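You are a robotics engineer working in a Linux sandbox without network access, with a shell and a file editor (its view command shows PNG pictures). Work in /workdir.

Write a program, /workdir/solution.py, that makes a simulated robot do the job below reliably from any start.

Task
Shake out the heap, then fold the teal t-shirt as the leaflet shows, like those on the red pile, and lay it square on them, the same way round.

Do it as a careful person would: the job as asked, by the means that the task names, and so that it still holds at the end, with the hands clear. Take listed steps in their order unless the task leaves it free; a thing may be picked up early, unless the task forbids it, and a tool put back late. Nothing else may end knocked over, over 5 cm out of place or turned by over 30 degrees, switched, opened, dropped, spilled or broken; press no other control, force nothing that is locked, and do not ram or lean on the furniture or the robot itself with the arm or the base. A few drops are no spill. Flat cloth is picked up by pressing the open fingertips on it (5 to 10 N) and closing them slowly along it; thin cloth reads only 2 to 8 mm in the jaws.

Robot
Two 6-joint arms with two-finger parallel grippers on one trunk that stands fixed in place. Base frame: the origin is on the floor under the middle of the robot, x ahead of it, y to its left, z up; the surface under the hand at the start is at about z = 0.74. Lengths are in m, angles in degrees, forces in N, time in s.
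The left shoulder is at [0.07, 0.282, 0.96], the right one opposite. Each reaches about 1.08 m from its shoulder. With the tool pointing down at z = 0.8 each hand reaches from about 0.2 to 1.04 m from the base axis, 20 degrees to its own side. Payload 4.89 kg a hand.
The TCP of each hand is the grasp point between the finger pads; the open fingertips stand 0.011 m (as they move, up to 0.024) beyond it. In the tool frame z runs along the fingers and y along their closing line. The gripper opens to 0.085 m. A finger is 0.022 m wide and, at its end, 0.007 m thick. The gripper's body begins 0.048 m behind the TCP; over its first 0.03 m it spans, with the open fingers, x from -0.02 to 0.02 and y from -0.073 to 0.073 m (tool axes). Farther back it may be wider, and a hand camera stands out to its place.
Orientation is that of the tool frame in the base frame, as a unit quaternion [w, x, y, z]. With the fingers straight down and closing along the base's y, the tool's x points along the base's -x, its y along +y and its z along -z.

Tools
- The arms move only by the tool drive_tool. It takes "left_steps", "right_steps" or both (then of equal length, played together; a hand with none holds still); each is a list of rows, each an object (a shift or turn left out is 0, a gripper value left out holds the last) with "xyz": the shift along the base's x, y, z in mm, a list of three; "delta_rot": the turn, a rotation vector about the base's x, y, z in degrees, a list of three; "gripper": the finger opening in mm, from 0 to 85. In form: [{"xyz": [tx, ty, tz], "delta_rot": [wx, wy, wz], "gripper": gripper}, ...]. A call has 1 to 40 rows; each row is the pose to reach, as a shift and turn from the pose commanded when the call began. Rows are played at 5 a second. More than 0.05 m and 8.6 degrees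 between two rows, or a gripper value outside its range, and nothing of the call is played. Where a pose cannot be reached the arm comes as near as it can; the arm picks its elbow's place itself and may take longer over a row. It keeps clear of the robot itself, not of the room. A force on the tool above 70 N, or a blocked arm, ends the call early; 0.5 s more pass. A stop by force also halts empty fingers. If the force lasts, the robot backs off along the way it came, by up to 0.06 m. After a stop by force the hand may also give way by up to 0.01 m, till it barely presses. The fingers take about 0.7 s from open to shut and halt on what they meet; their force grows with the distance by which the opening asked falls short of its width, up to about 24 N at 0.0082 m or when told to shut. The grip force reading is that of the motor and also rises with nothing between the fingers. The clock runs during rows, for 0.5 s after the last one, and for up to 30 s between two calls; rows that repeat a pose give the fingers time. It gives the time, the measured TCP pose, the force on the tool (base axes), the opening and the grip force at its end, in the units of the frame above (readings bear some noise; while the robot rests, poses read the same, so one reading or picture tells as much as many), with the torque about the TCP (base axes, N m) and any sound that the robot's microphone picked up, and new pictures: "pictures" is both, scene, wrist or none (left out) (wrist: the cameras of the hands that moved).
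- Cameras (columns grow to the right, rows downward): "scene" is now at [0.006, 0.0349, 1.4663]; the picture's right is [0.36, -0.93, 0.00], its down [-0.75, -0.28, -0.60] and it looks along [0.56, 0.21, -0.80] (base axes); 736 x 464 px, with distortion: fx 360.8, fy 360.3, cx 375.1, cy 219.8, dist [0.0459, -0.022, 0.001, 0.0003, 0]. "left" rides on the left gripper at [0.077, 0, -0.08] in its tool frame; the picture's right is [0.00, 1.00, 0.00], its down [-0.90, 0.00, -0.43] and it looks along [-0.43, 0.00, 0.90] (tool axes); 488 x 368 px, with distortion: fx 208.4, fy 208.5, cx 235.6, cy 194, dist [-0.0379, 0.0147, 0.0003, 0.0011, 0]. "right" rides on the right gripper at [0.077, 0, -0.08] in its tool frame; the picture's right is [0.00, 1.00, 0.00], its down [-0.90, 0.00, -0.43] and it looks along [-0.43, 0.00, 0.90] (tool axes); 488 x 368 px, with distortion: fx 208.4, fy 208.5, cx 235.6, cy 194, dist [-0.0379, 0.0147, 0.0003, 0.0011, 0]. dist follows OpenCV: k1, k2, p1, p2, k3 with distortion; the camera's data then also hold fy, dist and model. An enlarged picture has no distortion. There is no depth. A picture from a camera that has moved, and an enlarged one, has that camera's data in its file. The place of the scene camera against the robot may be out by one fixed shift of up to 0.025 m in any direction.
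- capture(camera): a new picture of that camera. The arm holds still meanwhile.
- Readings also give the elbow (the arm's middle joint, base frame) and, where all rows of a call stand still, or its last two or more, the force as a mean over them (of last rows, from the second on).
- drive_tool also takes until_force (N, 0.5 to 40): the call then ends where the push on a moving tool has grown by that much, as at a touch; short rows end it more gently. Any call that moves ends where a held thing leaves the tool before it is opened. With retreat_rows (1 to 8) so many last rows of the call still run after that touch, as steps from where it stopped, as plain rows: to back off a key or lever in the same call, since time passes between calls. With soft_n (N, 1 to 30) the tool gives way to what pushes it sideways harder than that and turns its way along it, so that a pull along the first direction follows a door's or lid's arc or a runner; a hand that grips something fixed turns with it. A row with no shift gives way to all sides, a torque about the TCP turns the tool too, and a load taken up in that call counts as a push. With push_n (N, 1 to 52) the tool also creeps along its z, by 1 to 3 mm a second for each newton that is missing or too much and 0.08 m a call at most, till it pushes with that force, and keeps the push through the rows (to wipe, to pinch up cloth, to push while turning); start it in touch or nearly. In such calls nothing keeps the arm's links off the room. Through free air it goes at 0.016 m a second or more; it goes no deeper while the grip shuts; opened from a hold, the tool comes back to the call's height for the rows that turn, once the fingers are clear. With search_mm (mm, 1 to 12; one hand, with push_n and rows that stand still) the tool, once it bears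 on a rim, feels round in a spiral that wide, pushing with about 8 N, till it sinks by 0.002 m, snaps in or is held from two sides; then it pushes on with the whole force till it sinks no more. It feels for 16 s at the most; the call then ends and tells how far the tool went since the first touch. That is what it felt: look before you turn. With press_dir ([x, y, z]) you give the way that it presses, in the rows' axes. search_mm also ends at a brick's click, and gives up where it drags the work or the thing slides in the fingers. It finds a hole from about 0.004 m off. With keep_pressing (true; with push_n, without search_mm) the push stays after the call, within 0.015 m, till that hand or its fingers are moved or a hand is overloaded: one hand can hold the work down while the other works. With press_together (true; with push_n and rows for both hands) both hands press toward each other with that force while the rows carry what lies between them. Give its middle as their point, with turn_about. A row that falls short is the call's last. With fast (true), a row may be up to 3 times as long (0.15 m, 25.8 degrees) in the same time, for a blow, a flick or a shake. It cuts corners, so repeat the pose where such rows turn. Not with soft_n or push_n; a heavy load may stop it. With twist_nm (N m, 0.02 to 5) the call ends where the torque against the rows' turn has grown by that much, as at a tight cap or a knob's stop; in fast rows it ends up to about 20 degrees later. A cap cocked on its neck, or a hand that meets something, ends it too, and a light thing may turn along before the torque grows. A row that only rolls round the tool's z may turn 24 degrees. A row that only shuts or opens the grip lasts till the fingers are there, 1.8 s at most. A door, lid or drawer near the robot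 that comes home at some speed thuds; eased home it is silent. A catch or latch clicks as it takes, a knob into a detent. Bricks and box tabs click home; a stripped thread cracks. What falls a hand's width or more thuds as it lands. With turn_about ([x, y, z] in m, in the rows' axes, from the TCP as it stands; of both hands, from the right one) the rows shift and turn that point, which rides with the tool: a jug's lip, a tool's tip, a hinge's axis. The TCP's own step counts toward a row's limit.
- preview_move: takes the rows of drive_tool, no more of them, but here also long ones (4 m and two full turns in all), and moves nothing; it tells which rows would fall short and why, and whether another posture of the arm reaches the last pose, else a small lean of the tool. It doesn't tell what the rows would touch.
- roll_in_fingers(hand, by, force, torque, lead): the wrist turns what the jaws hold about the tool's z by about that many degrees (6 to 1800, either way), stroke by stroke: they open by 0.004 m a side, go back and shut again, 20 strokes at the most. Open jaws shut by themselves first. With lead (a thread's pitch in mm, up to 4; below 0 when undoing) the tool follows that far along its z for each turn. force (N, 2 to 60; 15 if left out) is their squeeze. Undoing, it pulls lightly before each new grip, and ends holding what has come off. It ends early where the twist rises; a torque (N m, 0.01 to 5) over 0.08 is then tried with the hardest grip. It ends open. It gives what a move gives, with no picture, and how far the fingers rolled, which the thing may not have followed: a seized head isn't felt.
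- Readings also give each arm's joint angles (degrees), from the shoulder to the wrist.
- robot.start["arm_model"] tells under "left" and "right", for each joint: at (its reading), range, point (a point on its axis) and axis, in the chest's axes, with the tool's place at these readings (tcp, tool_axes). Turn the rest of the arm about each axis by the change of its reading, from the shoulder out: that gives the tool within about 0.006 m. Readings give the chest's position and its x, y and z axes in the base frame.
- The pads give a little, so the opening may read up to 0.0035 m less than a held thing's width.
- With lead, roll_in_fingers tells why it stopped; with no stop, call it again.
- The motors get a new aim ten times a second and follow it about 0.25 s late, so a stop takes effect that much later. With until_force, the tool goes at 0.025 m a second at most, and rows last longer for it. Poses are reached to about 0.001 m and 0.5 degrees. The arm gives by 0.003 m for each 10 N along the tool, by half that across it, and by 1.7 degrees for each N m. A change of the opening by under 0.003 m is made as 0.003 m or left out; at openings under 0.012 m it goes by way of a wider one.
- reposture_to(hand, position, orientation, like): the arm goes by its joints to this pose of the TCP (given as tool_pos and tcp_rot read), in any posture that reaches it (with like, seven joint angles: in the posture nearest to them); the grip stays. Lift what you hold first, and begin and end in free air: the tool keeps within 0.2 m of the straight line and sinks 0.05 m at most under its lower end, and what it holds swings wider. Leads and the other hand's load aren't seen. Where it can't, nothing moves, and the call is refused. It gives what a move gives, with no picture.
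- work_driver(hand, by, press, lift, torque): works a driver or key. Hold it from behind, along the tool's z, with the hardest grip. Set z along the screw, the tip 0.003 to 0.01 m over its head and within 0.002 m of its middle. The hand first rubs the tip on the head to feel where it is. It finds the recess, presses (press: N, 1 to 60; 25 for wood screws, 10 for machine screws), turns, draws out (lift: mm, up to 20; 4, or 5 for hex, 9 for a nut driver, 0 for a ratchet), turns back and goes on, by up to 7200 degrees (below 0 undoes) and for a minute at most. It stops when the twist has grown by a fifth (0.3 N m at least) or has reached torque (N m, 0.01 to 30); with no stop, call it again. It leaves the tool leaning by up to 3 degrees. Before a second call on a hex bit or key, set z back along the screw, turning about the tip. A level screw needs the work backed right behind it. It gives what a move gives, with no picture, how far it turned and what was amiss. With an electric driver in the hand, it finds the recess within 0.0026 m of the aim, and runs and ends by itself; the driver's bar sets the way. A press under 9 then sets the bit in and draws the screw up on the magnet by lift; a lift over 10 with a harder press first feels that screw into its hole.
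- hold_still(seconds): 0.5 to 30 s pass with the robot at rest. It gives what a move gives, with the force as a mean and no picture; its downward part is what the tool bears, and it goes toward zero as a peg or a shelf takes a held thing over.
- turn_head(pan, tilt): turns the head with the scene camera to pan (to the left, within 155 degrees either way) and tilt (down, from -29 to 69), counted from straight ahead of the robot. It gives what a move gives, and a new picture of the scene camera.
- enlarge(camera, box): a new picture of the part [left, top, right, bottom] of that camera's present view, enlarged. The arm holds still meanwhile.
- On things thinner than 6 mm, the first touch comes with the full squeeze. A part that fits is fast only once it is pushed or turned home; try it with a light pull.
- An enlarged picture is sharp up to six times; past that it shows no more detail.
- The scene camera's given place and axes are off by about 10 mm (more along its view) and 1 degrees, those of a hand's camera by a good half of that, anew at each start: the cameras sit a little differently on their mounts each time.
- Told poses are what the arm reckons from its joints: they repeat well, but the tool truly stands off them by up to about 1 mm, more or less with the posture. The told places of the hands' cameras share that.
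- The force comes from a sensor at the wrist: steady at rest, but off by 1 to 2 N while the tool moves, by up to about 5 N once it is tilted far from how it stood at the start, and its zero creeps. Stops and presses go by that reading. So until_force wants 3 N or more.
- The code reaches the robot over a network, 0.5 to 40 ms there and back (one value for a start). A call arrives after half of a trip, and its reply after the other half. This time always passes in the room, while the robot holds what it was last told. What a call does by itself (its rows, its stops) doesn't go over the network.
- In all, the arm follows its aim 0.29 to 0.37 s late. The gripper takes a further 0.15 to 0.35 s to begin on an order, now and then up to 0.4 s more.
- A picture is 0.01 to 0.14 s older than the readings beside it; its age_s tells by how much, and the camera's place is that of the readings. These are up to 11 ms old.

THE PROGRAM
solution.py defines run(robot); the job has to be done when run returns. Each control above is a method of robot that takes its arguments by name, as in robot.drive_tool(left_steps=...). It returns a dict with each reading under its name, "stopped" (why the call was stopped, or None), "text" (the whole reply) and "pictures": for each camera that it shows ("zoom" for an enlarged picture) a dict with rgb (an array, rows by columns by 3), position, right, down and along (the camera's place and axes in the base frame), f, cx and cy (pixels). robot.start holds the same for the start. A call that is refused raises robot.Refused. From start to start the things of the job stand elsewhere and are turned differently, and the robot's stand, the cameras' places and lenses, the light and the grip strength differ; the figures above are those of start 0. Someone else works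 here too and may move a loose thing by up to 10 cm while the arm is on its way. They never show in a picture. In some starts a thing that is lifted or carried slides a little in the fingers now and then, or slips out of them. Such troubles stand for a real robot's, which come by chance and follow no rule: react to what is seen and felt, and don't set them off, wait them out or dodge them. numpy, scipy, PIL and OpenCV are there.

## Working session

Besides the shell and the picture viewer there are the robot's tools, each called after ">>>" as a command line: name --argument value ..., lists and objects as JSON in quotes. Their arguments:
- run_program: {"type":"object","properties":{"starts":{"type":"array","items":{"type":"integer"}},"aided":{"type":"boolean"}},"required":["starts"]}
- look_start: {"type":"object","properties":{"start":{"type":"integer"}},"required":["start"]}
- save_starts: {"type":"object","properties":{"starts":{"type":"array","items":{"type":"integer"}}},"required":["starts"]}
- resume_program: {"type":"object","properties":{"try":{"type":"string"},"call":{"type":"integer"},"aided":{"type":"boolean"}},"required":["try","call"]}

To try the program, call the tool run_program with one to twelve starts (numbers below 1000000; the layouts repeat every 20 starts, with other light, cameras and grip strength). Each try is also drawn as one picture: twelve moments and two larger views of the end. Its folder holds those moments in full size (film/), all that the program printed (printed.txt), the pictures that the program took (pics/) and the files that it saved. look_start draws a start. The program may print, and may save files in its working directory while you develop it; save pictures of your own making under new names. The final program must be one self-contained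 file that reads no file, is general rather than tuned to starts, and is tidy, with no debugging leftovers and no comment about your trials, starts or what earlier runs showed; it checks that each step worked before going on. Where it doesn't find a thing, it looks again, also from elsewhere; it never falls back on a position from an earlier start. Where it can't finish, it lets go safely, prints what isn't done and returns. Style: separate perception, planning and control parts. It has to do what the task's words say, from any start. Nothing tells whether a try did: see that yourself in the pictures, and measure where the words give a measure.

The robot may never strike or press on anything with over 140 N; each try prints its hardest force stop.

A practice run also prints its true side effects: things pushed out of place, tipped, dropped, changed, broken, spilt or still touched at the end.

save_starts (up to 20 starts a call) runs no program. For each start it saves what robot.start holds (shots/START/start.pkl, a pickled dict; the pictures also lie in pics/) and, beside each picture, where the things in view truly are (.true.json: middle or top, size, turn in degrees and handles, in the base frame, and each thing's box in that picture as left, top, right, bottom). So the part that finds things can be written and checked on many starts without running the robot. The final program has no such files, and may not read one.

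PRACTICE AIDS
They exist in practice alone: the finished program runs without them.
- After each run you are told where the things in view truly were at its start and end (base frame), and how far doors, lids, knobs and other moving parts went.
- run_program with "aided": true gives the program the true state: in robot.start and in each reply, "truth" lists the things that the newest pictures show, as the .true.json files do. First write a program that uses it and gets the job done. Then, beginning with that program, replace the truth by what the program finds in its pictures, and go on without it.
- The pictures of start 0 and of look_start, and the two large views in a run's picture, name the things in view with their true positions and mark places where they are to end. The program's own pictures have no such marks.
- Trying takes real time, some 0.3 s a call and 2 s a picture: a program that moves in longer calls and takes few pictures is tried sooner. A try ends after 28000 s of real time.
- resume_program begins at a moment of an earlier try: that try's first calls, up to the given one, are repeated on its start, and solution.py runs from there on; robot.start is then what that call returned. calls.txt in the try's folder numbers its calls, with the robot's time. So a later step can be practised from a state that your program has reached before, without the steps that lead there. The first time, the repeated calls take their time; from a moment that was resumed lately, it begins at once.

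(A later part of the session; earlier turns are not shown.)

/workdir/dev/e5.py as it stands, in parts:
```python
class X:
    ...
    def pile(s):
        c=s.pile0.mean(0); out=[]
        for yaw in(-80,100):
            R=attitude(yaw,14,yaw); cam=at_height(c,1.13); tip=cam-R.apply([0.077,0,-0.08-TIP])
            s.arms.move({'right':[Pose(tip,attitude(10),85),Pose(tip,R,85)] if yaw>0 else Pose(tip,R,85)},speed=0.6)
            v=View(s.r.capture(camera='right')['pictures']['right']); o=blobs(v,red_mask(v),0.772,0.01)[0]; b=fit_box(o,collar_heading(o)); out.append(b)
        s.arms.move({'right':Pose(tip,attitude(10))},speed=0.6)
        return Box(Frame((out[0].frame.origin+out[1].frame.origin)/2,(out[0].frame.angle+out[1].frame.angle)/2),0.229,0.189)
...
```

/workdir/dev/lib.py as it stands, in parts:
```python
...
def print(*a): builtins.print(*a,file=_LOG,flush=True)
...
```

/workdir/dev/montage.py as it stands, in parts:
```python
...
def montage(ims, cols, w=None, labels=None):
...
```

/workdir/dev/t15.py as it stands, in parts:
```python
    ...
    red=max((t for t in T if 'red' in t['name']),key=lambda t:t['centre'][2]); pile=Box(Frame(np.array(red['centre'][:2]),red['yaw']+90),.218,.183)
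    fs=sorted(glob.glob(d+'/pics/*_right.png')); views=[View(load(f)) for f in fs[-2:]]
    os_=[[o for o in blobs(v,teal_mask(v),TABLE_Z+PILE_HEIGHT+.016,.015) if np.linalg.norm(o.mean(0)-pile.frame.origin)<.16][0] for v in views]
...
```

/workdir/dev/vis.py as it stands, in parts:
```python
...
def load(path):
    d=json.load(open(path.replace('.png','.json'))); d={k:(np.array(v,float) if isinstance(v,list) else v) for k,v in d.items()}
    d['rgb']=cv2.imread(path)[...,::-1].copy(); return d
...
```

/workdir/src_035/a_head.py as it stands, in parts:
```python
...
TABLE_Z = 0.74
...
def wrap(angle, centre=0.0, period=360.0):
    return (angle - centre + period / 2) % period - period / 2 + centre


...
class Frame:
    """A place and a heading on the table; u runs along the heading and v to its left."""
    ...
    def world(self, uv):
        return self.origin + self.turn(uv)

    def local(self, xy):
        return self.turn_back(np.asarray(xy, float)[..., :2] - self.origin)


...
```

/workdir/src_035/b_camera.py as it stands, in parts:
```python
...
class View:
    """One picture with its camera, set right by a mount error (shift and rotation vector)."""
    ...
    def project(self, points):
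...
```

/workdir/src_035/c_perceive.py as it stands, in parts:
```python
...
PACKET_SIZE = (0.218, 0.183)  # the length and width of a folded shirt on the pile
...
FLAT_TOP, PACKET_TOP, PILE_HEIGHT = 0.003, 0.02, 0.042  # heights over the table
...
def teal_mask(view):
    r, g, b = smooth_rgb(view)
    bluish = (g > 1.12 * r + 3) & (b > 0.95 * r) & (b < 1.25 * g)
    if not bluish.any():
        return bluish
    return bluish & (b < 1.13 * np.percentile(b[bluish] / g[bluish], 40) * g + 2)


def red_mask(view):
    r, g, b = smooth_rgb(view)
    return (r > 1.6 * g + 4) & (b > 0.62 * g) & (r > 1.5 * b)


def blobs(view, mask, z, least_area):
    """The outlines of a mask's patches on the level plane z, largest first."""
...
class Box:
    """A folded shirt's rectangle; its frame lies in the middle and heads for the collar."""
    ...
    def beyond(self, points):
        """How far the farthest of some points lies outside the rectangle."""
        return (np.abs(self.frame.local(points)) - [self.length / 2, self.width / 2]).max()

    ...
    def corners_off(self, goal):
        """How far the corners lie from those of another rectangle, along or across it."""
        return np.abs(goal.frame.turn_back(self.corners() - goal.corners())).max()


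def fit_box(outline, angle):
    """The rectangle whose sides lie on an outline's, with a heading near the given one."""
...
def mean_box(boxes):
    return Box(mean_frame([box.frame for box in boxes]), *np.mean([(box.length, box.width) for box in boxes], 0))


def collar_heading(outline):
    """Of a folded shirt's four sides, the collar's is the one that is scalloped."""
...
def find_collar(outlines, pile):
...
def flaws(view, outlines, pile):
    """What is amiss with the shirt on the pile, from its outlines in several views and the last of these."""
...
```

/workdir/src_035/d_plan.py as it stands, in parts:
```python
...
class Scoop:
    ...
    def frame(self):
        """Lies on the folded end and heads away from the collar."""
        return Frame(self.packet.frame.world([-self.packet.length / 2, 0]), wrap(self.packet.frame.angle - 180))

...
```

View /workdir/v/a.png

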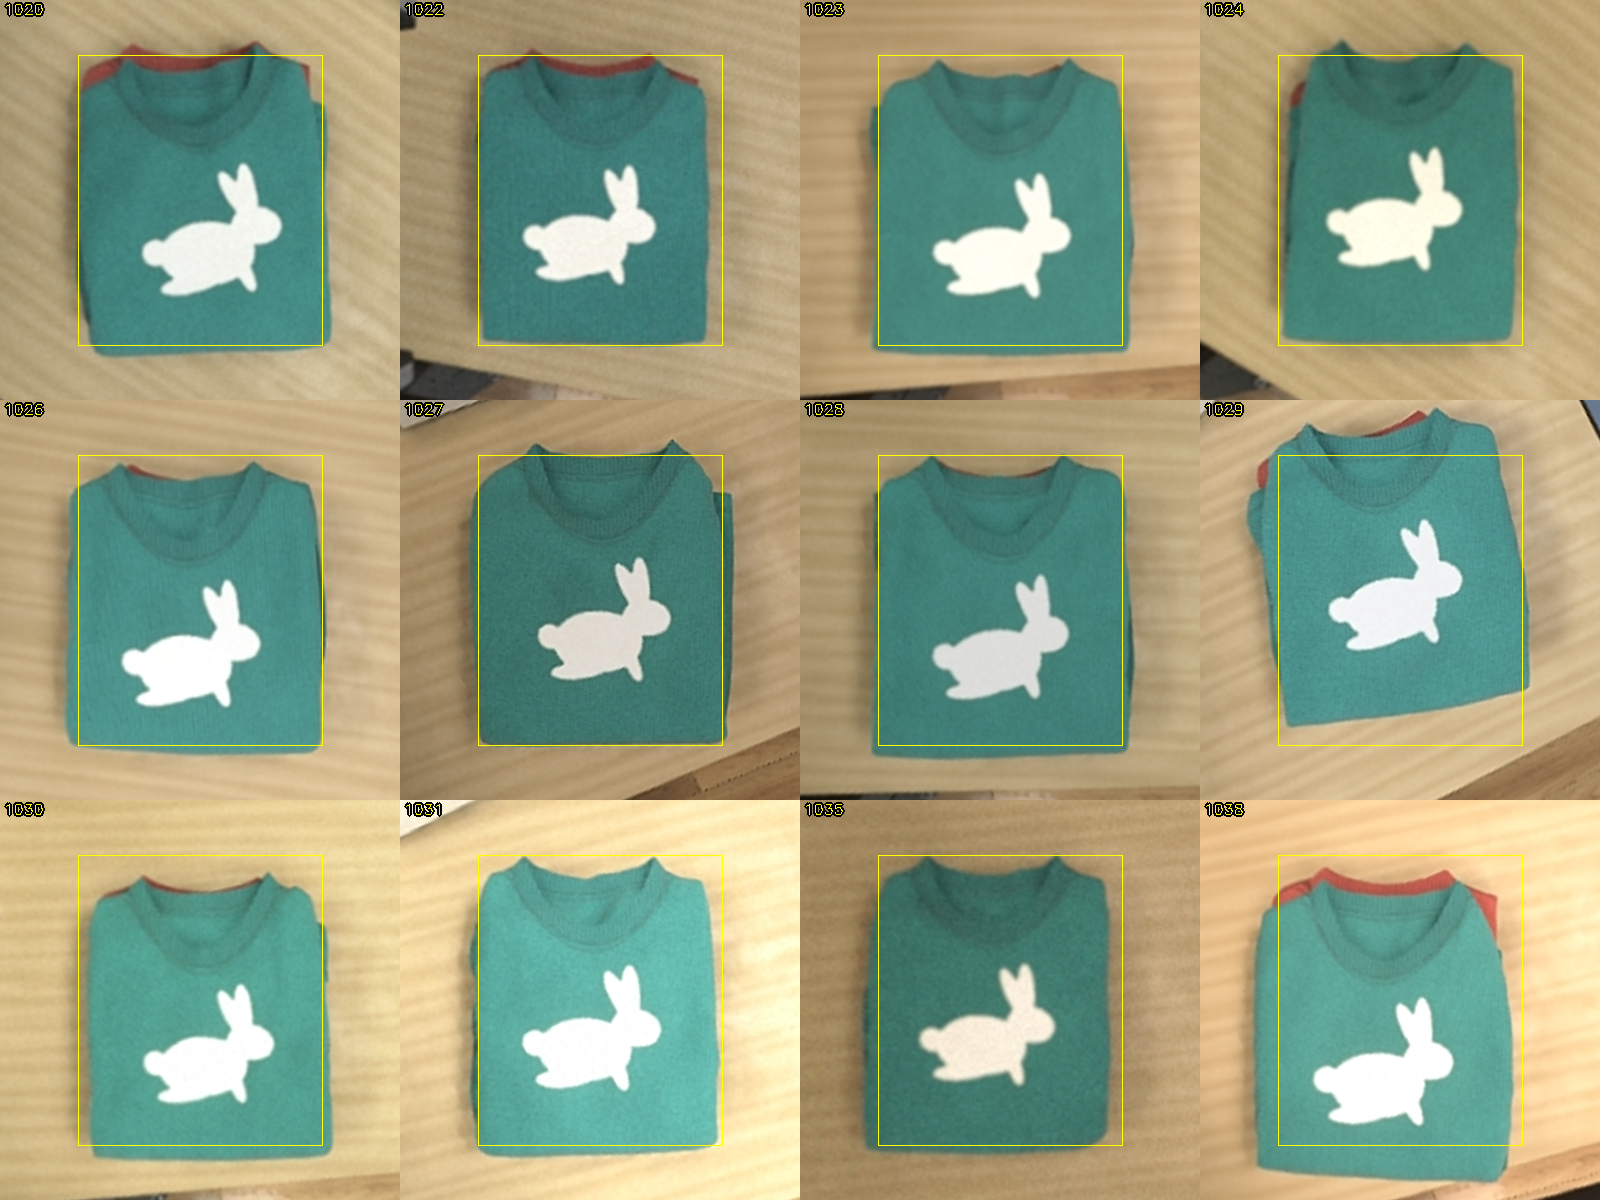

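View /workdir/runs/035_start1029/film.png

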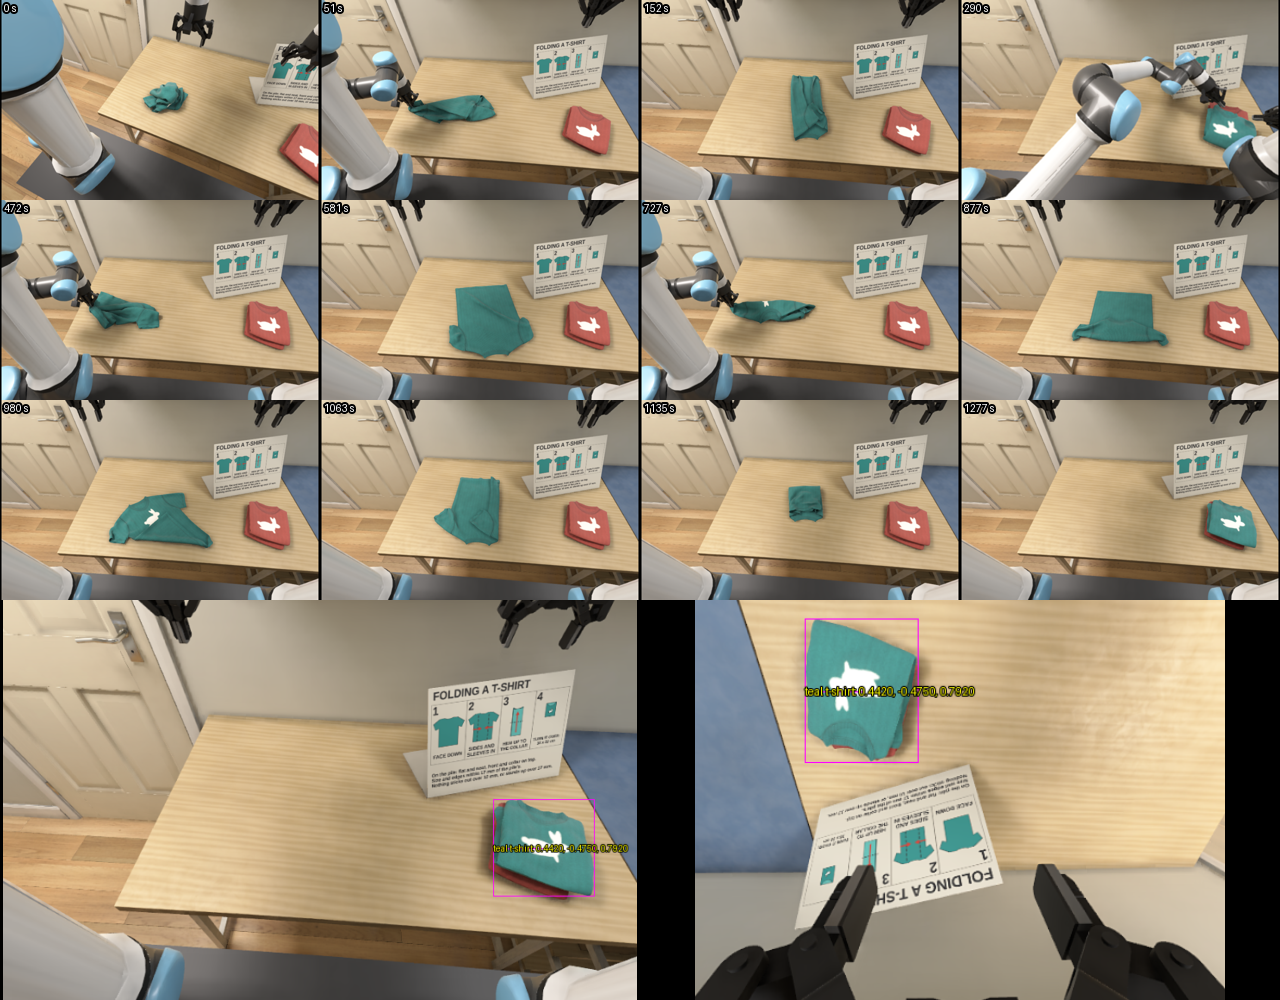

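View /workdir/runs/035_start1038/film.png

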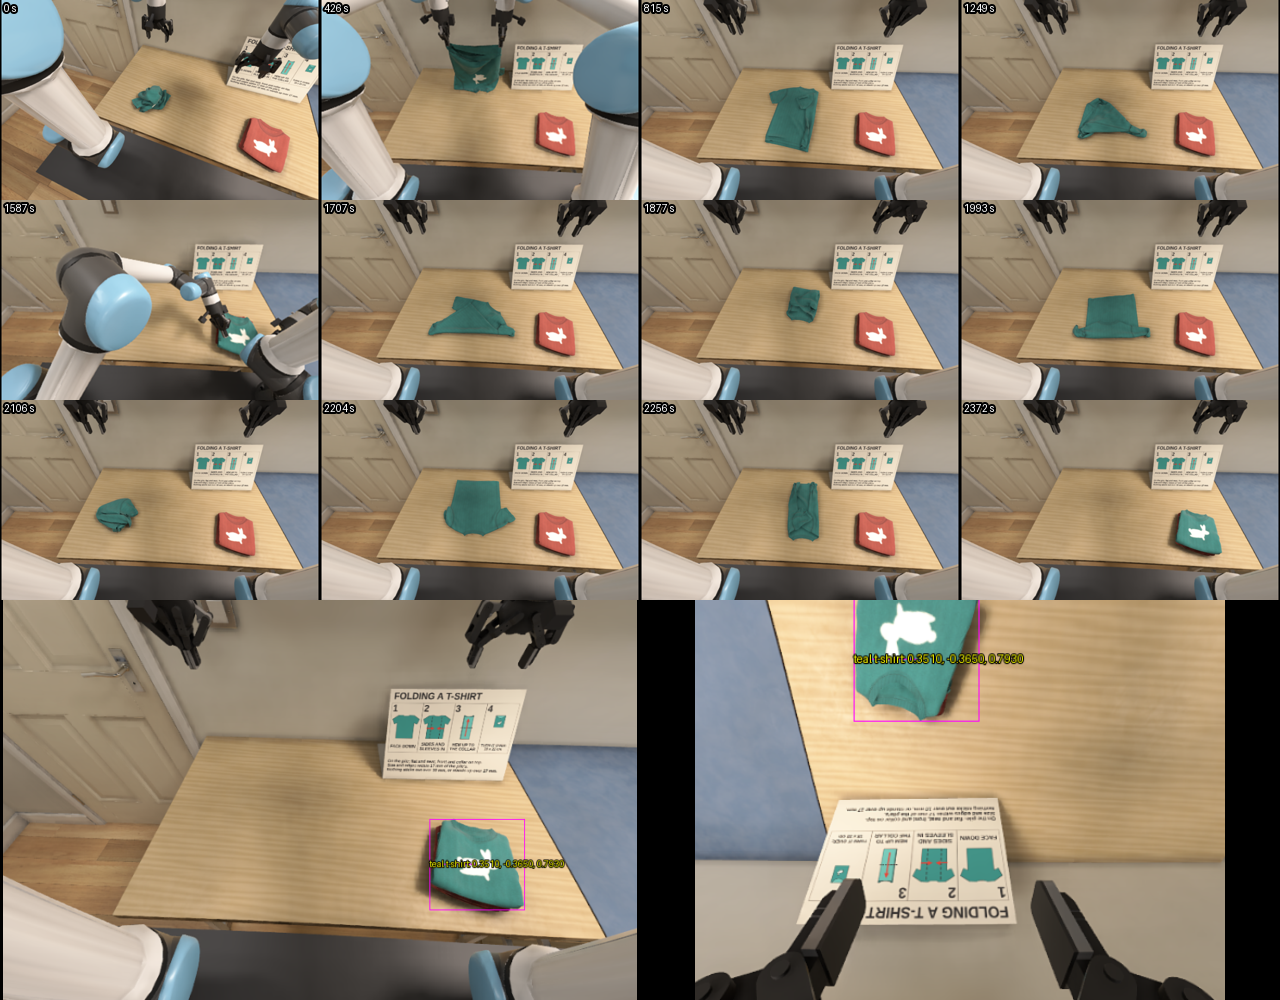

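```bash
cd /workdir; cat > dev/t20.py <<'E'
import sys,glob,json,cv2,numpy as np
sys.path.insert(0,'dev'); from montage import montage; from vis import load
exec(''.join(open(f).read() for f in sorted(glob.glob('src/[a-d]_*.py'))))
np.set_printoptions(precision=0,suppress=True,linewidth=200)
ims=[];lab=[]
for d in sorted(glob.glob('runs/035_*')):
    s=int(d.split('start')[1]); T=json.load(open(sorted(glob.glob(f'shots/{s%20}/pics/*scene*.true.json'))[0]))['things']
    red=max((t for t in T if 'red' in t['name']),key=lambda t:t['centre'][2]); P0=Box(Frame(np.array(red['centre'][:2]),red['yaw']+90),.218,.183); pile=P0
    fs=sorted(glob.glob(d+'/pics/*_right.png'),key=lambda f:int(f.split('/')[-1].split('_')[0]))[1:]; print(s)
    for a,b in zip(fs[::2],fs[1::2]):
        vs=[View(load(a)),View(load(b))]; n=a.split('/')[-1].split('_')[0]
        te=[[o for o in blobs(v,teal_mask(v),TABLE_Z+PILE_HEIGHT+.016,.015) if np.linalg.norm(o.mean(0)-P0.frame.origin)<.1] for v in vs]
        if all(te):
            os_=[t[0] for t in te]; bs=[fit_box(o,pile.frame.angle) for o in os_]; m=mean_box(bs); c=find_collar(os_,pile)
            print('  ',n,'teal mid',pile.frame.local(m.frame.origin)*1000,'ang %.1f off %.0f %.0fx%.0f out %.0f'%(wrap(m.frame.angle-pile.frame.angle),m.corners_off(pile)*1000,m.length*1000,m.width*1000,np.mean([b_.beyond(o) for b_,o in zip(bs,os_)])*1000),np.array(list(vars(c).values()))*1000,flaws(vs[1],os_,pile))
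        else:
            os_=[blobs(v,red_mask(v),TABLE_Z+PILE_HEIGHT-.01,.015)[0] for v in vs]; m=mean_box([fit_box(o,collar_heading(o)) for o in os_]); pile=Box(m.frame,*PACKET_SIZE)
            print('  ',n,'RED vs start truth',P0.frame.local(m.frame.origin)*1000,'ang %.1f %.0fx%.0f'%(wrap(m.frame.angle-P0.frame.angle),m.length*1000,m.width*1000))
        if s in(1029,1038):
            uv=np.stack(np.meshgrid(np.linspace(.16,-.16,260),np.linspace(.16,-.16,260),indexing='ij'),-1); px=vs[1].project(np.dstack([P0.frame.world(uv),np.full((260,260),.798 if all(te) else .775)])).astype(np.float32)
            im=cv2.remap(vs[1].rgb,px[...,0],px[...,1],cv2.INTER_CUBIC)[...,::-1].copy(); cv2.rectangle(im,(130-74,130-89),(130+74,130+89),(0,255,255),1); ims.append(im); lab.append(f'{s} {n}')
cv2.imwrite('v/b.png',montage(ims,7,260,lab))
E
python dev/t20.py
```

```text
1020
   140 RED vs start truth [-5.  1.] ang 0.2 217x178
   164 teal mid [-6.  3.] ang 1.2 off 9 219x186 out 6 [ 59. -32. 107.  80.] ['its collar is not open in the middle', 'its collar is turned under']
   174 teal mid [-4.  3.] ang 0.5 off 6 220x186 out 6 [ 50. -44. 110.  81.] ['its collar is turned under']
   186 teal mid [-4.  2.] ang -0.2 off 6 223x188 out 3 [ 29. -54. 110.  86.] ['its collar is not open in the middle']
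   400 teal mid [-6. -2.] ang -3.2 off 14 212x183 out 7 [  9. -58.  99.  83.] ['its collar is not open in the middle']
   410 teal mid [ 0. -2.] ang 0.8 off 4 216x182 out 4 [ 35. -25. 112.  91.] ["it is off the pile's edges", 'its collar is not open in the middle']
   420 teal mid [ 4. -1.] ang 0.8 off 7 222x184 out 5 [ 51. -41. 121. 102.] []
   430 teal mid [ 4. -2.] ang 1.2 off 8 222x185 out 5 [ 52. -44. 121. 100.] []
1022
   164 RED vs start truth [-1.  0.] ang 0.5 204x168
   188 teal mid [-3.  1.] ang 6.0 off 23 209x163 out 7 [ 22. -15. 102.  85.] ["it is off the pile's edges", "its size is not the pile's", 'its collar is not open in the middle']
   198 teal mid [-7. -4.] ang -5.5 off 22 205x167 out 5 [ 22. -51. 100.  73.] ["it is off the pile's edges", "its size is not the pile's", 'its collar is not open in the middle', 'its collar is turned under']
   208 teal mid [-7. -2.] ang -0.2 off 14 205x167 out 3 [ 29. -40.  99.  78.] ["its size is not the pile's", 'its collar is not open in the middle']
   218 teal mid [-5. -2.] ang -0.2 off 9 209x168 out 4 [ 39. -49. 104.  87.] ["its size is not the pile's"]
   230 teal mid [-7. -3.] ang 0.0 off 11 210x170 out 4 [ 41. -53. 102.  86.] []
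1023
   069 RED vs start truth [-0.  1.] ang 1.3 216x178
   097 teal mid [-4.  2.] ang 3.0 off 11 215x186 out 9 [ 43. -37. 107.  90.] []
   110 teal mid [-3. -1.] ang -0.5 off 5 215x186 out 5 [ 37. -51. 108.  92.] []
   126 teal mid [-4. -1.] ang -0.5 off 6 216x189 out 3 [ 43. -54. 107.  94.] []
1024
   156 RED vs start truth [-2.  2.] ang 0.2 210x172
   180 teal mid [ 0. -2.] ang -1.0 off 13 213x165 out 11 [ 41. -67. 111.  87.] ["its size is not the pile's", 'a part sticks out', 'its collar is not open in the middle']
   190 teal mid [ 3. -1.] ang -0.8 off 11 216x165 out 12 [ 42. -45. 114.  91.] ["its size is not the pile's", 'a part sticks out']
   201 teal mid [ 3. -4.] ang 0.8 off 13 221x167 out 4 [ 48. -42. 117.  96.] ["its size is not the pile's"]
   343 teal mid [-6.  4.] ang 2.8 off 18 209x164 out 8 [ 27. -46. 102.  81.] ["it is off the pile's edges", "its size is not the pile's"]
   352 teal mid [-2.  1.] ang -1.0 off 11 212x166 out 4 [ 44. -31. 105.  80.] ["its size is not the pile's"]
   362 teal mid [-1. -0.] ang -0.8 off 9 213x169 out 4 [ 31. -43. 108.  80.] ["its size is not the pile's", 'its collar is turned under']
   371 teal mid [ 1. -0.] ang -0.8 off 9 218x169 out 4 [ 35. -45. 112.  93.] ["its size is not the pile's"]
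   381 teal mid [ 2. -0.] ang -1.2 off 10 219x169 out 3 [ 40. -46. 114.  97.] ["its size is not the pile's"]
   391 teal mid [ 2. -0.] ang -1.2 off 9 221x171 out 2 [ 43. -51. 116. 102.] []
1026
   074 RED vs start truth [-1.  1.] ang 0.4 217x178
   104 teal mid [-4. -4.] ang -1.0 off 10 208x184 out 4 [ 24. -34. 104.  85.] ['its collar is not open in the middle']
   115 teal mid [-0. -3.] ang -2.8 off 11 210x189 out 5 [ 45. -44. 108.  92.] []
   130 teal mid [-4. -4.] ang -1.5 off 10 213x190 out 4 [ 53. -48. 105.  93.] []
1027
   334 RED vs start truth [-1. -0.] ang -0.1 214x176
   357 teal mid [-0. -5.] ang -0.5 off 8 225x187 out 5 [ 28. -54. 117.  89.] ['its collar is not open in the middle', 'its collar is turned under']
   366 teal mid [-0. -4.] ang 1.0 off 9 221x189 out 4 [ 46. -55. 116. 101.] []
   377 teal mid [-1. -6.] ang 1.8 off 13 222x189 out 3 [ 41. -59. 115. 103.] []
   387 teal mid [-2. -4.] ang 0.5 off 10 222x193 out 2 [ 43. -57. 111. 101.] []
1028
   069 RED vs start truth [-2.  2.] ang 0.1 219x180
   096 teal mid [-7.  0.] ang 0.8 off 9 221x187 out 8 [ 42. -30. 108.  86.] []
   107 teal mid [-5.  0.] ang 1.0 off 9 222x188 out 8 [ 47. -41. 110.  88.] []
   122 teal mid [-4. -1.] ang 1.0 off 8 222x190 out 5 [ 50. -48. 109.  92.] []
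1029
   135 RED vs start truth [-1.  2.] ang 0.3 212x174
   159 teal mid [-6.  7.] ang -5.2 off 18 214x187 out 9 [ 55. -34. 110.  73.] ["it is off the pile's edges", 'its collar is turned under']
   170 teal mid [-3. -5.] ang -4.2 off 18 203x188 out 10 [ 54. -73. 108.  69.] ["it is off the pile's edges", "its size is not the pile's", 'a part sticks out', 'its collar is turned under']
   180 teal mid [-1.  1.] ang 5.0 off 21 196x188 out 7 [ 74. -61.  95.  71.] ["it is off the pile's edges", "its size is not the pile's"]
   190 teal mid [-5. -2.] ang 0.5 off 22 187x189 out 9 [ 63. -14.  92.  66.] ["it is off the pile's edges", "its size is not the pile's", 'a part sticks out', 'its collar is not open in the middle', 'its collar is turned under']
   200 teal mid [-6. -3.] ang -0.2 off 23 185x192 out 10 [ 57. -21.  91.  67.] ["it is off the pile's edges", "its size is not the pile's", 'a part sticks out', 'its collar is not open in the middle']
   210 teal mid [-6. -4.] ang -0.8 off 24 185x192 out 10 [ 57. -23.  92.  68.] ["it is off the pile's edges", "its size is not the pile's", 'a part sticks out', 'its collar is not open in the middle']
   220 teal mid [-6. -4.] ang -0.8 off 24 185x192 out 11 [ 56. -23.  92.  68.] ["it is off the pile's edges", "its size is not the pile's", 'a part sticks out', 'its collar is not open in the middle']
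   230 teal mid [-6. -4.] ang -0.8 off 23 186x193 out 11 [ 55. -26.  92.  68.] ["it is off the pile's edges", "its size is not the pile's", 'a part sticks out', 'its collar is not open in the middle']
   242 teal mid [-8. -9.] ang -0.2 off 25 185x196 out 7 [ 51. -14.  89.  71.] ["it is off the pile's edges", "its size is not the pile's", 'its collar is not open in the middle']
   252 teal mid [-16.  -3.] ang 1.0 off 37 180x196 out 8 [ 62. -10.  77.  63.] ["it is off the pile's edges", "its size is not the pile's", 'its collar is not open in the middle']
   635 RED vs start truth [32.  8.] ang 9.0 217x174
   657 teal mid [-5.  8.] ang 4.8 off 18 208x184 out 4 [ 40. -13. 101.  82.] ["it is off the pile's edges", 'its collar is not open in the middle']
   666 teal mid [-9. -1.] ang -1.8 off 16 210x188 out 5 [ 24. -44. 102.  77.] ['its collar is not open in the middle']
   676 teal mid [-5. -3.] ang -1.0 off 9 213x188 out 5 [ 28. -48. 107.  84.] []
   685 teal mid [-3. -3.] ang -1.2 off 8 216x188 out 6 [ 33. -51. 110.  88.] []
   694 teal mid [-3. -1.] ang 0.0 off 4 218x188 out 6 [ 40. -51. 110.  92.] []
   705 teal mid [-5. -4.] ang 0.2 off 8 220x190 out 5 [ 39. -58. 109.  92.] []
1030
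   067 RED vs start truth [0. 0.] ang 0.3 205x169
   096 teal mid [-1. -5.] ang -2.5 off 14 204x174 out 6 [ 42. -45. 104.  80.] ["its size is not the pile's"]
   109 teal mid [-8. -5.] ang -0.5 off 16 204x174 out 5 [ 38. -44.  98.  80.] []
   120 teal mid [-7. -4.] ang 0.0 off 13 207x175 out 4 [ 41. -46. 101.  84.] []
   131 teal mid [-6. -4.] ang 0.0 off 11 207x177 out 4 [ 44. -49. 102.  86.] []
   146 teal mid [-8. -5.] ang 1.0 off 14 208x179 out 3 [ 44. -52. 100.  86.] []
1031
   153 RED vs start truth [-3. -0.] ang -0.3 214x175
   179 teal mid [-3.  2.] ang 3.5 off 13 209x174 out 6 [ 33. -12. 104.  85.] ['its collar is not open in the middle']
   189 teal mid [2. 1.] ang 2.8 off 8 216x179 out 5 [ 51. -42. 112.  95.] []
   203 teal mid [2. 1.] ang 2.0 off 6 219x181 out 4 [ 53. -43. 113.  98.] []
1035
   139 RED vs start truth [-1.  2.] ang -0.2 209x172
   163 teal mid [-5.  2.] ang 3.2 off 16 207x174 out 9 [ 23. -26. 102.  81.] ['a part sticks out', 'its collar is not open in the middle']
   173 teal mid [-1. -0.] ang 0.5 off 3 216x179 out 6 [ 43. -48. 110.  96.] []
   186 teal mid [-1.  2.] ang 0.0 off 3 217x181 out 3 [ 47. -49. 110.  97.] []
1038
   178 RED vs start truth [-1.  1.] ang 0.2 217x179
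   542 teal mid [-7. -1.] ang -0.5 off 11 210x188 out 6 [ 26. -60. 104.  77.] ['its collar is not open in the middle', 'its collar is turned under']
   552 teal mid [-2.  4.] ang 1.0 off 10 213x193 out 4 [ 39. -54. 108.  77.] ['its collar is turned under']
   565 teal mid [-4.  2.] ang 0.8 off 9 216x194 out 5 [ 40. -30. 109.  79.] ['its collar is turned under']
   836 teal mid [3. 0.] ang 0.2 off 7 212x173 out 9 [ 27. -29. 114.  97.] ['its collar is not open in the middle']
   845 teal mid [9. 2.] ang 2.0 off 15 214x187 out 3 [ 43. -55. 120. 103.] []
   856 teal mid [-21.  -1.] ang -1.0 off 26 211x188 out 4 [ 34. -63.  89.  77.] ["it is off the pile's edges", 'its collar is not open in the middle']
   866 teal mid [-20.  -1.] ang -1.0 off 26 210x188 out 3 [ 35. -63.  88.  77.] ["it is off the pile's edges", 'its collar is not open in the middle']
   875 teal mid [-20.  -2.] ang -1.2 off 26 210x188 out 3 [ 35. -63.  89.  77.] ["it is off the pile's edges", 'its collar is not open in the middle']
   884 teal mid [-21.  -1.] ang -1.2 off 27 210x188 out 3 [ 35. -63.  88.  77.] ["it is off the pile's edges", 'its collar is not open in the middle']
   893 teal mid [-19.  -0.] ang -1.0 off 23 213x188 out 3 [ 40. -59.  92.  80.] ["it is off the pile's edges"]
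   902 teal mid [-18.   1.] ang -0.2 off 20 215x188 out 2 [ 42. -52.  92.  80.] ["it is off the pile's edges"]
   911 teal mid [-18.   1.] ang 0.2 off 19 216x188 out 2 [ 42. -53.  92.  81.] ["it is off the pile's edges"]
   925 teal mid [-18.   0.] ang 0.2 off 18 218x190 out 3 [ 43. -57.  93.  82.] ["it is off the pile's edges"]
   1322 teal mid [-2.  3.] ang -0.5 off 6 213x180 out 14 [ 30. -25. 106.  91.] ['a part sticks out', 'its collar is not open in the middle']
   1331 teal mid [2. 4.] ang -0.8 off 8 219x189 out 9 [ 46. -48. 114.  98.] ['a part sticks out']
   1347 teal mid [2. 2.] ang 0.0 off 5 220x191 out 8 [ 47. -53. 114. 102.] []
```

View /workdir/v/b.png

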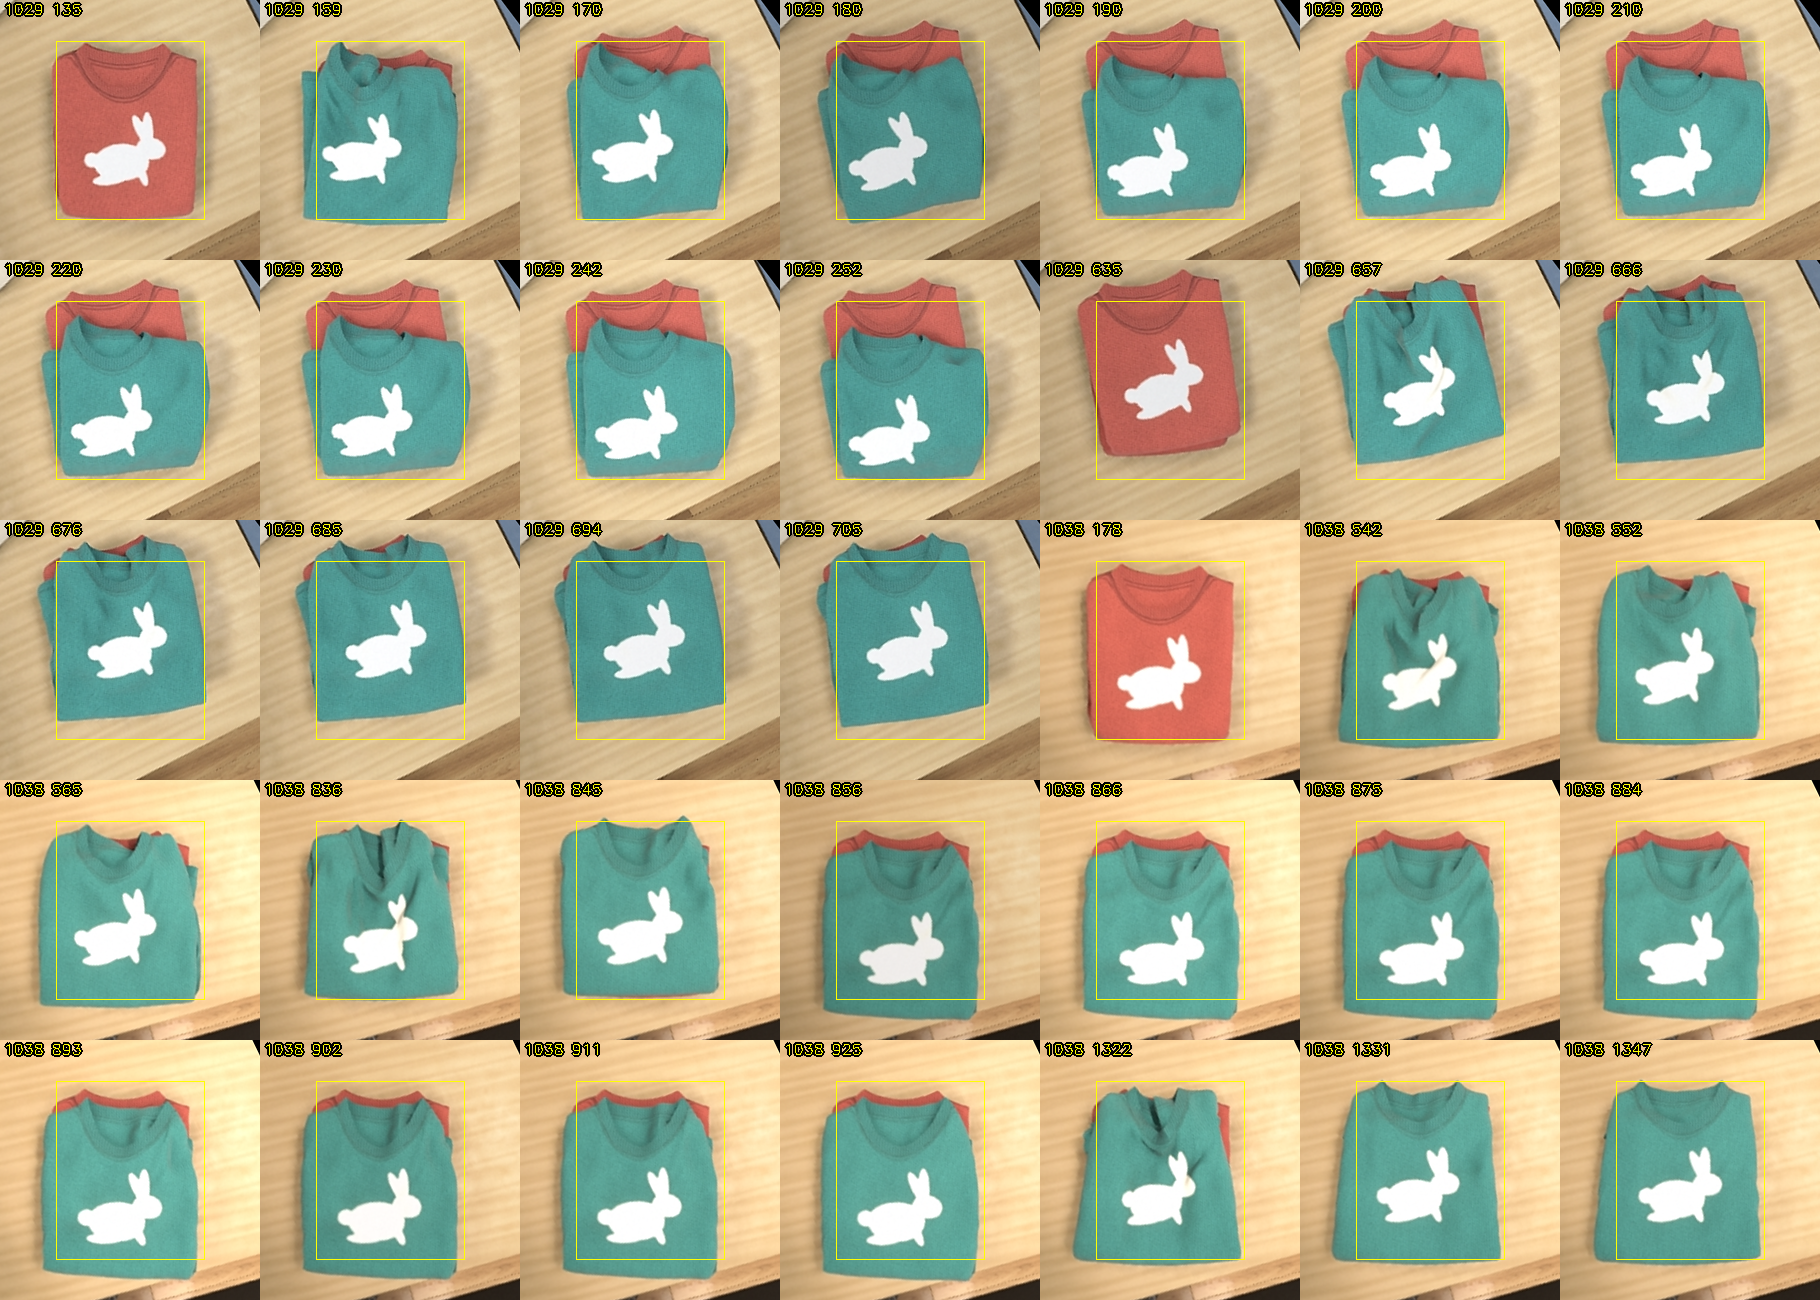

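```bash
cd /workdir; sed -n 115,150p runs/035_start1029/calls.txt | cut -c1-150 | head -5; grep -n "" runs/035_start1029/calls.txt | sed -n 125,262p | cut -c1-110 | awk 'NR%1==0' | grep -v preview | head -150; ls runs/035_start1029/pics | grep png | awk -F_ '$1>240 && $1<300' | tr '\n' ' '; ls -la --time-style=full-iso runs/035_*/film.png | awk '{print $7,$9}'
```

```text
115 198.1 s capture
116 201.0 s drive_tool
117 201.0 s capture
118 201.1 s enlarge
119 204.1 s drive_tool
125:125 213.0 s drive_tool
126:126 216.1 s drive_tool
127:127 216.2 s enlarge
129:129 220.9 s drive_tool
130:130 223.6 s drive_tool
131:131 225.3 s drive_tool
132:132 228.0 s drive_tool
133:133 230.3 s drive_tool
134:134 232.9 s drive_tool
135:135 232.9 s capture
136:136 235.6 s drive_tool
137:137 235.7 s capture
138:138 237.6 s drive_tool
140:140 241.8 s drive_tool
141:141 249.2 s drive_tool
142:142 251.5 s drive_tool
143:143 253.2 s drive_tool
144:144 253.2 s capture
145:145 255.9 s drive_tool
146:146 256.0 s capture
147:147 258.0 s drive_tool
149:149 261.0 s drive_tool
150:150 268.4 s drive_tool
151:151 271.8 s drive_tool
152:152 273.5 s drive_tool
153:153 273.5 s capture
154:154 276.2 s drive_tool
155:155 276.2 s capture
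156:156 279.1 s drive_tool
158:158 282.4 s drive_tool
159:159 289.7 s drive_tool
160:160 292.1 s drive_tool
161:161 294.0 s drive_tool
162:162 294.0 s capture
163:163 296.7 s drive_tool
164:164 296.8 s capture
165:165 298.7 s drive_tool
167:167 301.7 s drive_tool
168:168 306.2 s drive_tool
169:169 308.7 s drive_tool
170:170 311.3 s drive_tool
171:171 311.3 s capture
172:172 314.1 s drive_tool
173:173 314.1 s capture
174:174 316.1 s drive_tool
176:176 319.4 s drive_tool
177:177 323.9 s drive_tool
178:178 327.1 s drive_tool
179:179 328.8 s drive_tool
180:180 328.8 s capture
181:181 331.5 s drive_tool
182:182 331.6 s capture
183:183 333.5 s drive_tool
185:185 336.7 s drive_tool
186:186 342.1 s drive_tool
187:187 345.4 s drive_tool
188:188 347.9 s drive_tool
189:189 348.0 s capture
190:190 350.7 s drive_tool
191:191 350.8 s capture
192:192 352.8 s drive_tool
194:194 356.7 s drive_tool
195:195 361.2 s drive_tool
196:196 364.4 s drive_tool
197:197 366.2 s drive_tool
198:198 366.2 s capture
199:199 368.9 s drive_tool
200:200 369.0 s capture
201:201 370.9 s drive_tool
204:204 374.0 s drive_tool
205:205 382.8 s drive_tool
206:206 389.0 s drive_tool
207:207 392.2 s drive_tool
208:208 393.9 s drive_tool
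209:209 393.9 s capture
210:210 396.6 s drive_tool
211:211 396.7 s capture
212:212 398.6 s drive_tool
214:214 401.6 s drive_tool
215:215 409.8 s drive_tool
216:216 413.0 s drive_tool
217:217 414.7 s drive_tool
218:218 414.8 s capture
219:219 417.6 s drive_tool
220:220 417.6 s capture
221:221 420.4 s drive_tool
222:222 423.2 s drive_tool
223:223 423.3 s capture
224:224 423.4 s enlarge
225:225 425.3 s drive_tool
226:226 426.9 s drive_tool
227:227 428.1 s drive_tool
228:228 430.0 s drive_tool
229:229 435.7 s drive_tool
230:230 438.6 s drive_tool
231:231 440.8 s drive_tool
232:232 444.6 s drive_tool
233:233 446.1 s drive_tool
234:234 447.2 s drive_tool
235:235 450.4 s drive_tool
236:236 453.1 s drive_tool
237:237 453.1 s capture
238:238 453.2 s enlarge
239:239 454.9 s drive_tool
240:240 456.2 s drive_tool
241:241 462.3 s drive_tool
242:242 466.1 s drive_tool
243:243 468.1 s drive_tool
244:244 471.8 s drive_tool
245:245 471.8 s capture
246:246 471.9 s enlarge
247:247 473.8 s drive_tool
248:248 476.0 s drive_tool
249:249 478.5 s drive_tool
250:250 479.6 s drive_tool
251:251 481.9 s drive_tool
252:252 484.2 s drive_tool
253:253 485.1 s drive_tool
254:254 487.1 s drive_tool
255:255 490.9 s drive_tool
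256:256 492.4 s drive_tool
257:257 493.6 s drive_tool
258:258 495.1 s drive_tool
259:259 495.2 s capture
260:260 495.3 s enlarge
261:261 497.1 s drive_tool
262:262 498.4 s drive_tool
242_right.png 244_right.png 252_right.png 254_right.png 257_scene.png 258_zoom.png 272_scene.png 273_zoom.png 280_scene.png 281_zoom.png 294_scene.png 295_zoom.png 00:00:00.000000000 runs/035_start1020/film.png
00:00:00.000000000 runs/035_start1022/film.png
00:00:00.000000000 runs/035_start1023/film.png
00:00:00.000000000 runs/035_start1024/film.png
00:00:00.000000000 runs/035_start1026/film.png
00:00:00.000000000 runs/035_start1027/film.png
00:00:00.000000000 runs/035_start1028/film.png
00:00:00.000000000 runs/035_start1029/film.png
00:00:00.000000000 runs/035_start1030/film.png
00:00:00.000000000 runs/035_start1031/film.png
00:00:00.000000000 runs/035_start1035/film.png
00:00:00.000000000 runs/035_start1038/film.png
```

```bash
cd /workdir; sed -i "s#fs=sorted(glob.glob(d+'/pics/\*_right.png'));#fs=sorted(glob.glob(d+'/pics/*_right.png'),key=lambda f:int(f.split('/')[-1].split('_')[0]));#" dev/t15.py; python dev/t15.py 035 | grep -E "1038|1029"; ls runs/035_start1029 runs/035_start1029/film; python - <<'E'
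import glob,cv2,numpy as np,sys
sys.path.insert(0,'dev')
ims=[]
for d in sorted(glob.glob('runs/035_*')):
    f=cv2.imread(d+'/film.png'); im=f[600:1000,0:640].copy(); cv2.putText(im,d[-4:],(10,30),0,1,(0,255,255),2); ims.append(im)
cv2.imwrite('v/c.png',np.vstack([np.hstack(ims[i:i+3]) for i in range(0,12,3)]))
ims=[cv2.imread(f'runs/035_start{s}/film.png')[:600] for s in (1020,1024,1027)]
cv2.imwrite('v/d.png',np.vstack(ims))
E
cmp solution.py final_035.py && echo same
```

```text
1029 pics 36 corner off 42 edges off [ 17.  35. -10.  19.] size 220x191 ang   9.0 out 5 collar mid 16 span 96 front 144 nape 123
1038 pics 34 corner off  7 edges off [-2.  4. -6. 14.] size 220x191 ang   0.0 out 8 collar mid -2 span 100 front 113 nape 100
runs/035_start1029:
calls.txt
film
film.png
pics
printed.txt
solution.py

runs/035_start1029/film:
00_0s.png
01_51s.png
02_152s.png
03_290s.png
04_472s.png
05_581s.png
06_727s.png
07_877s.png
08_980s.png
09_1063s.png
10_1135s.png
11_1277s.png
same
```

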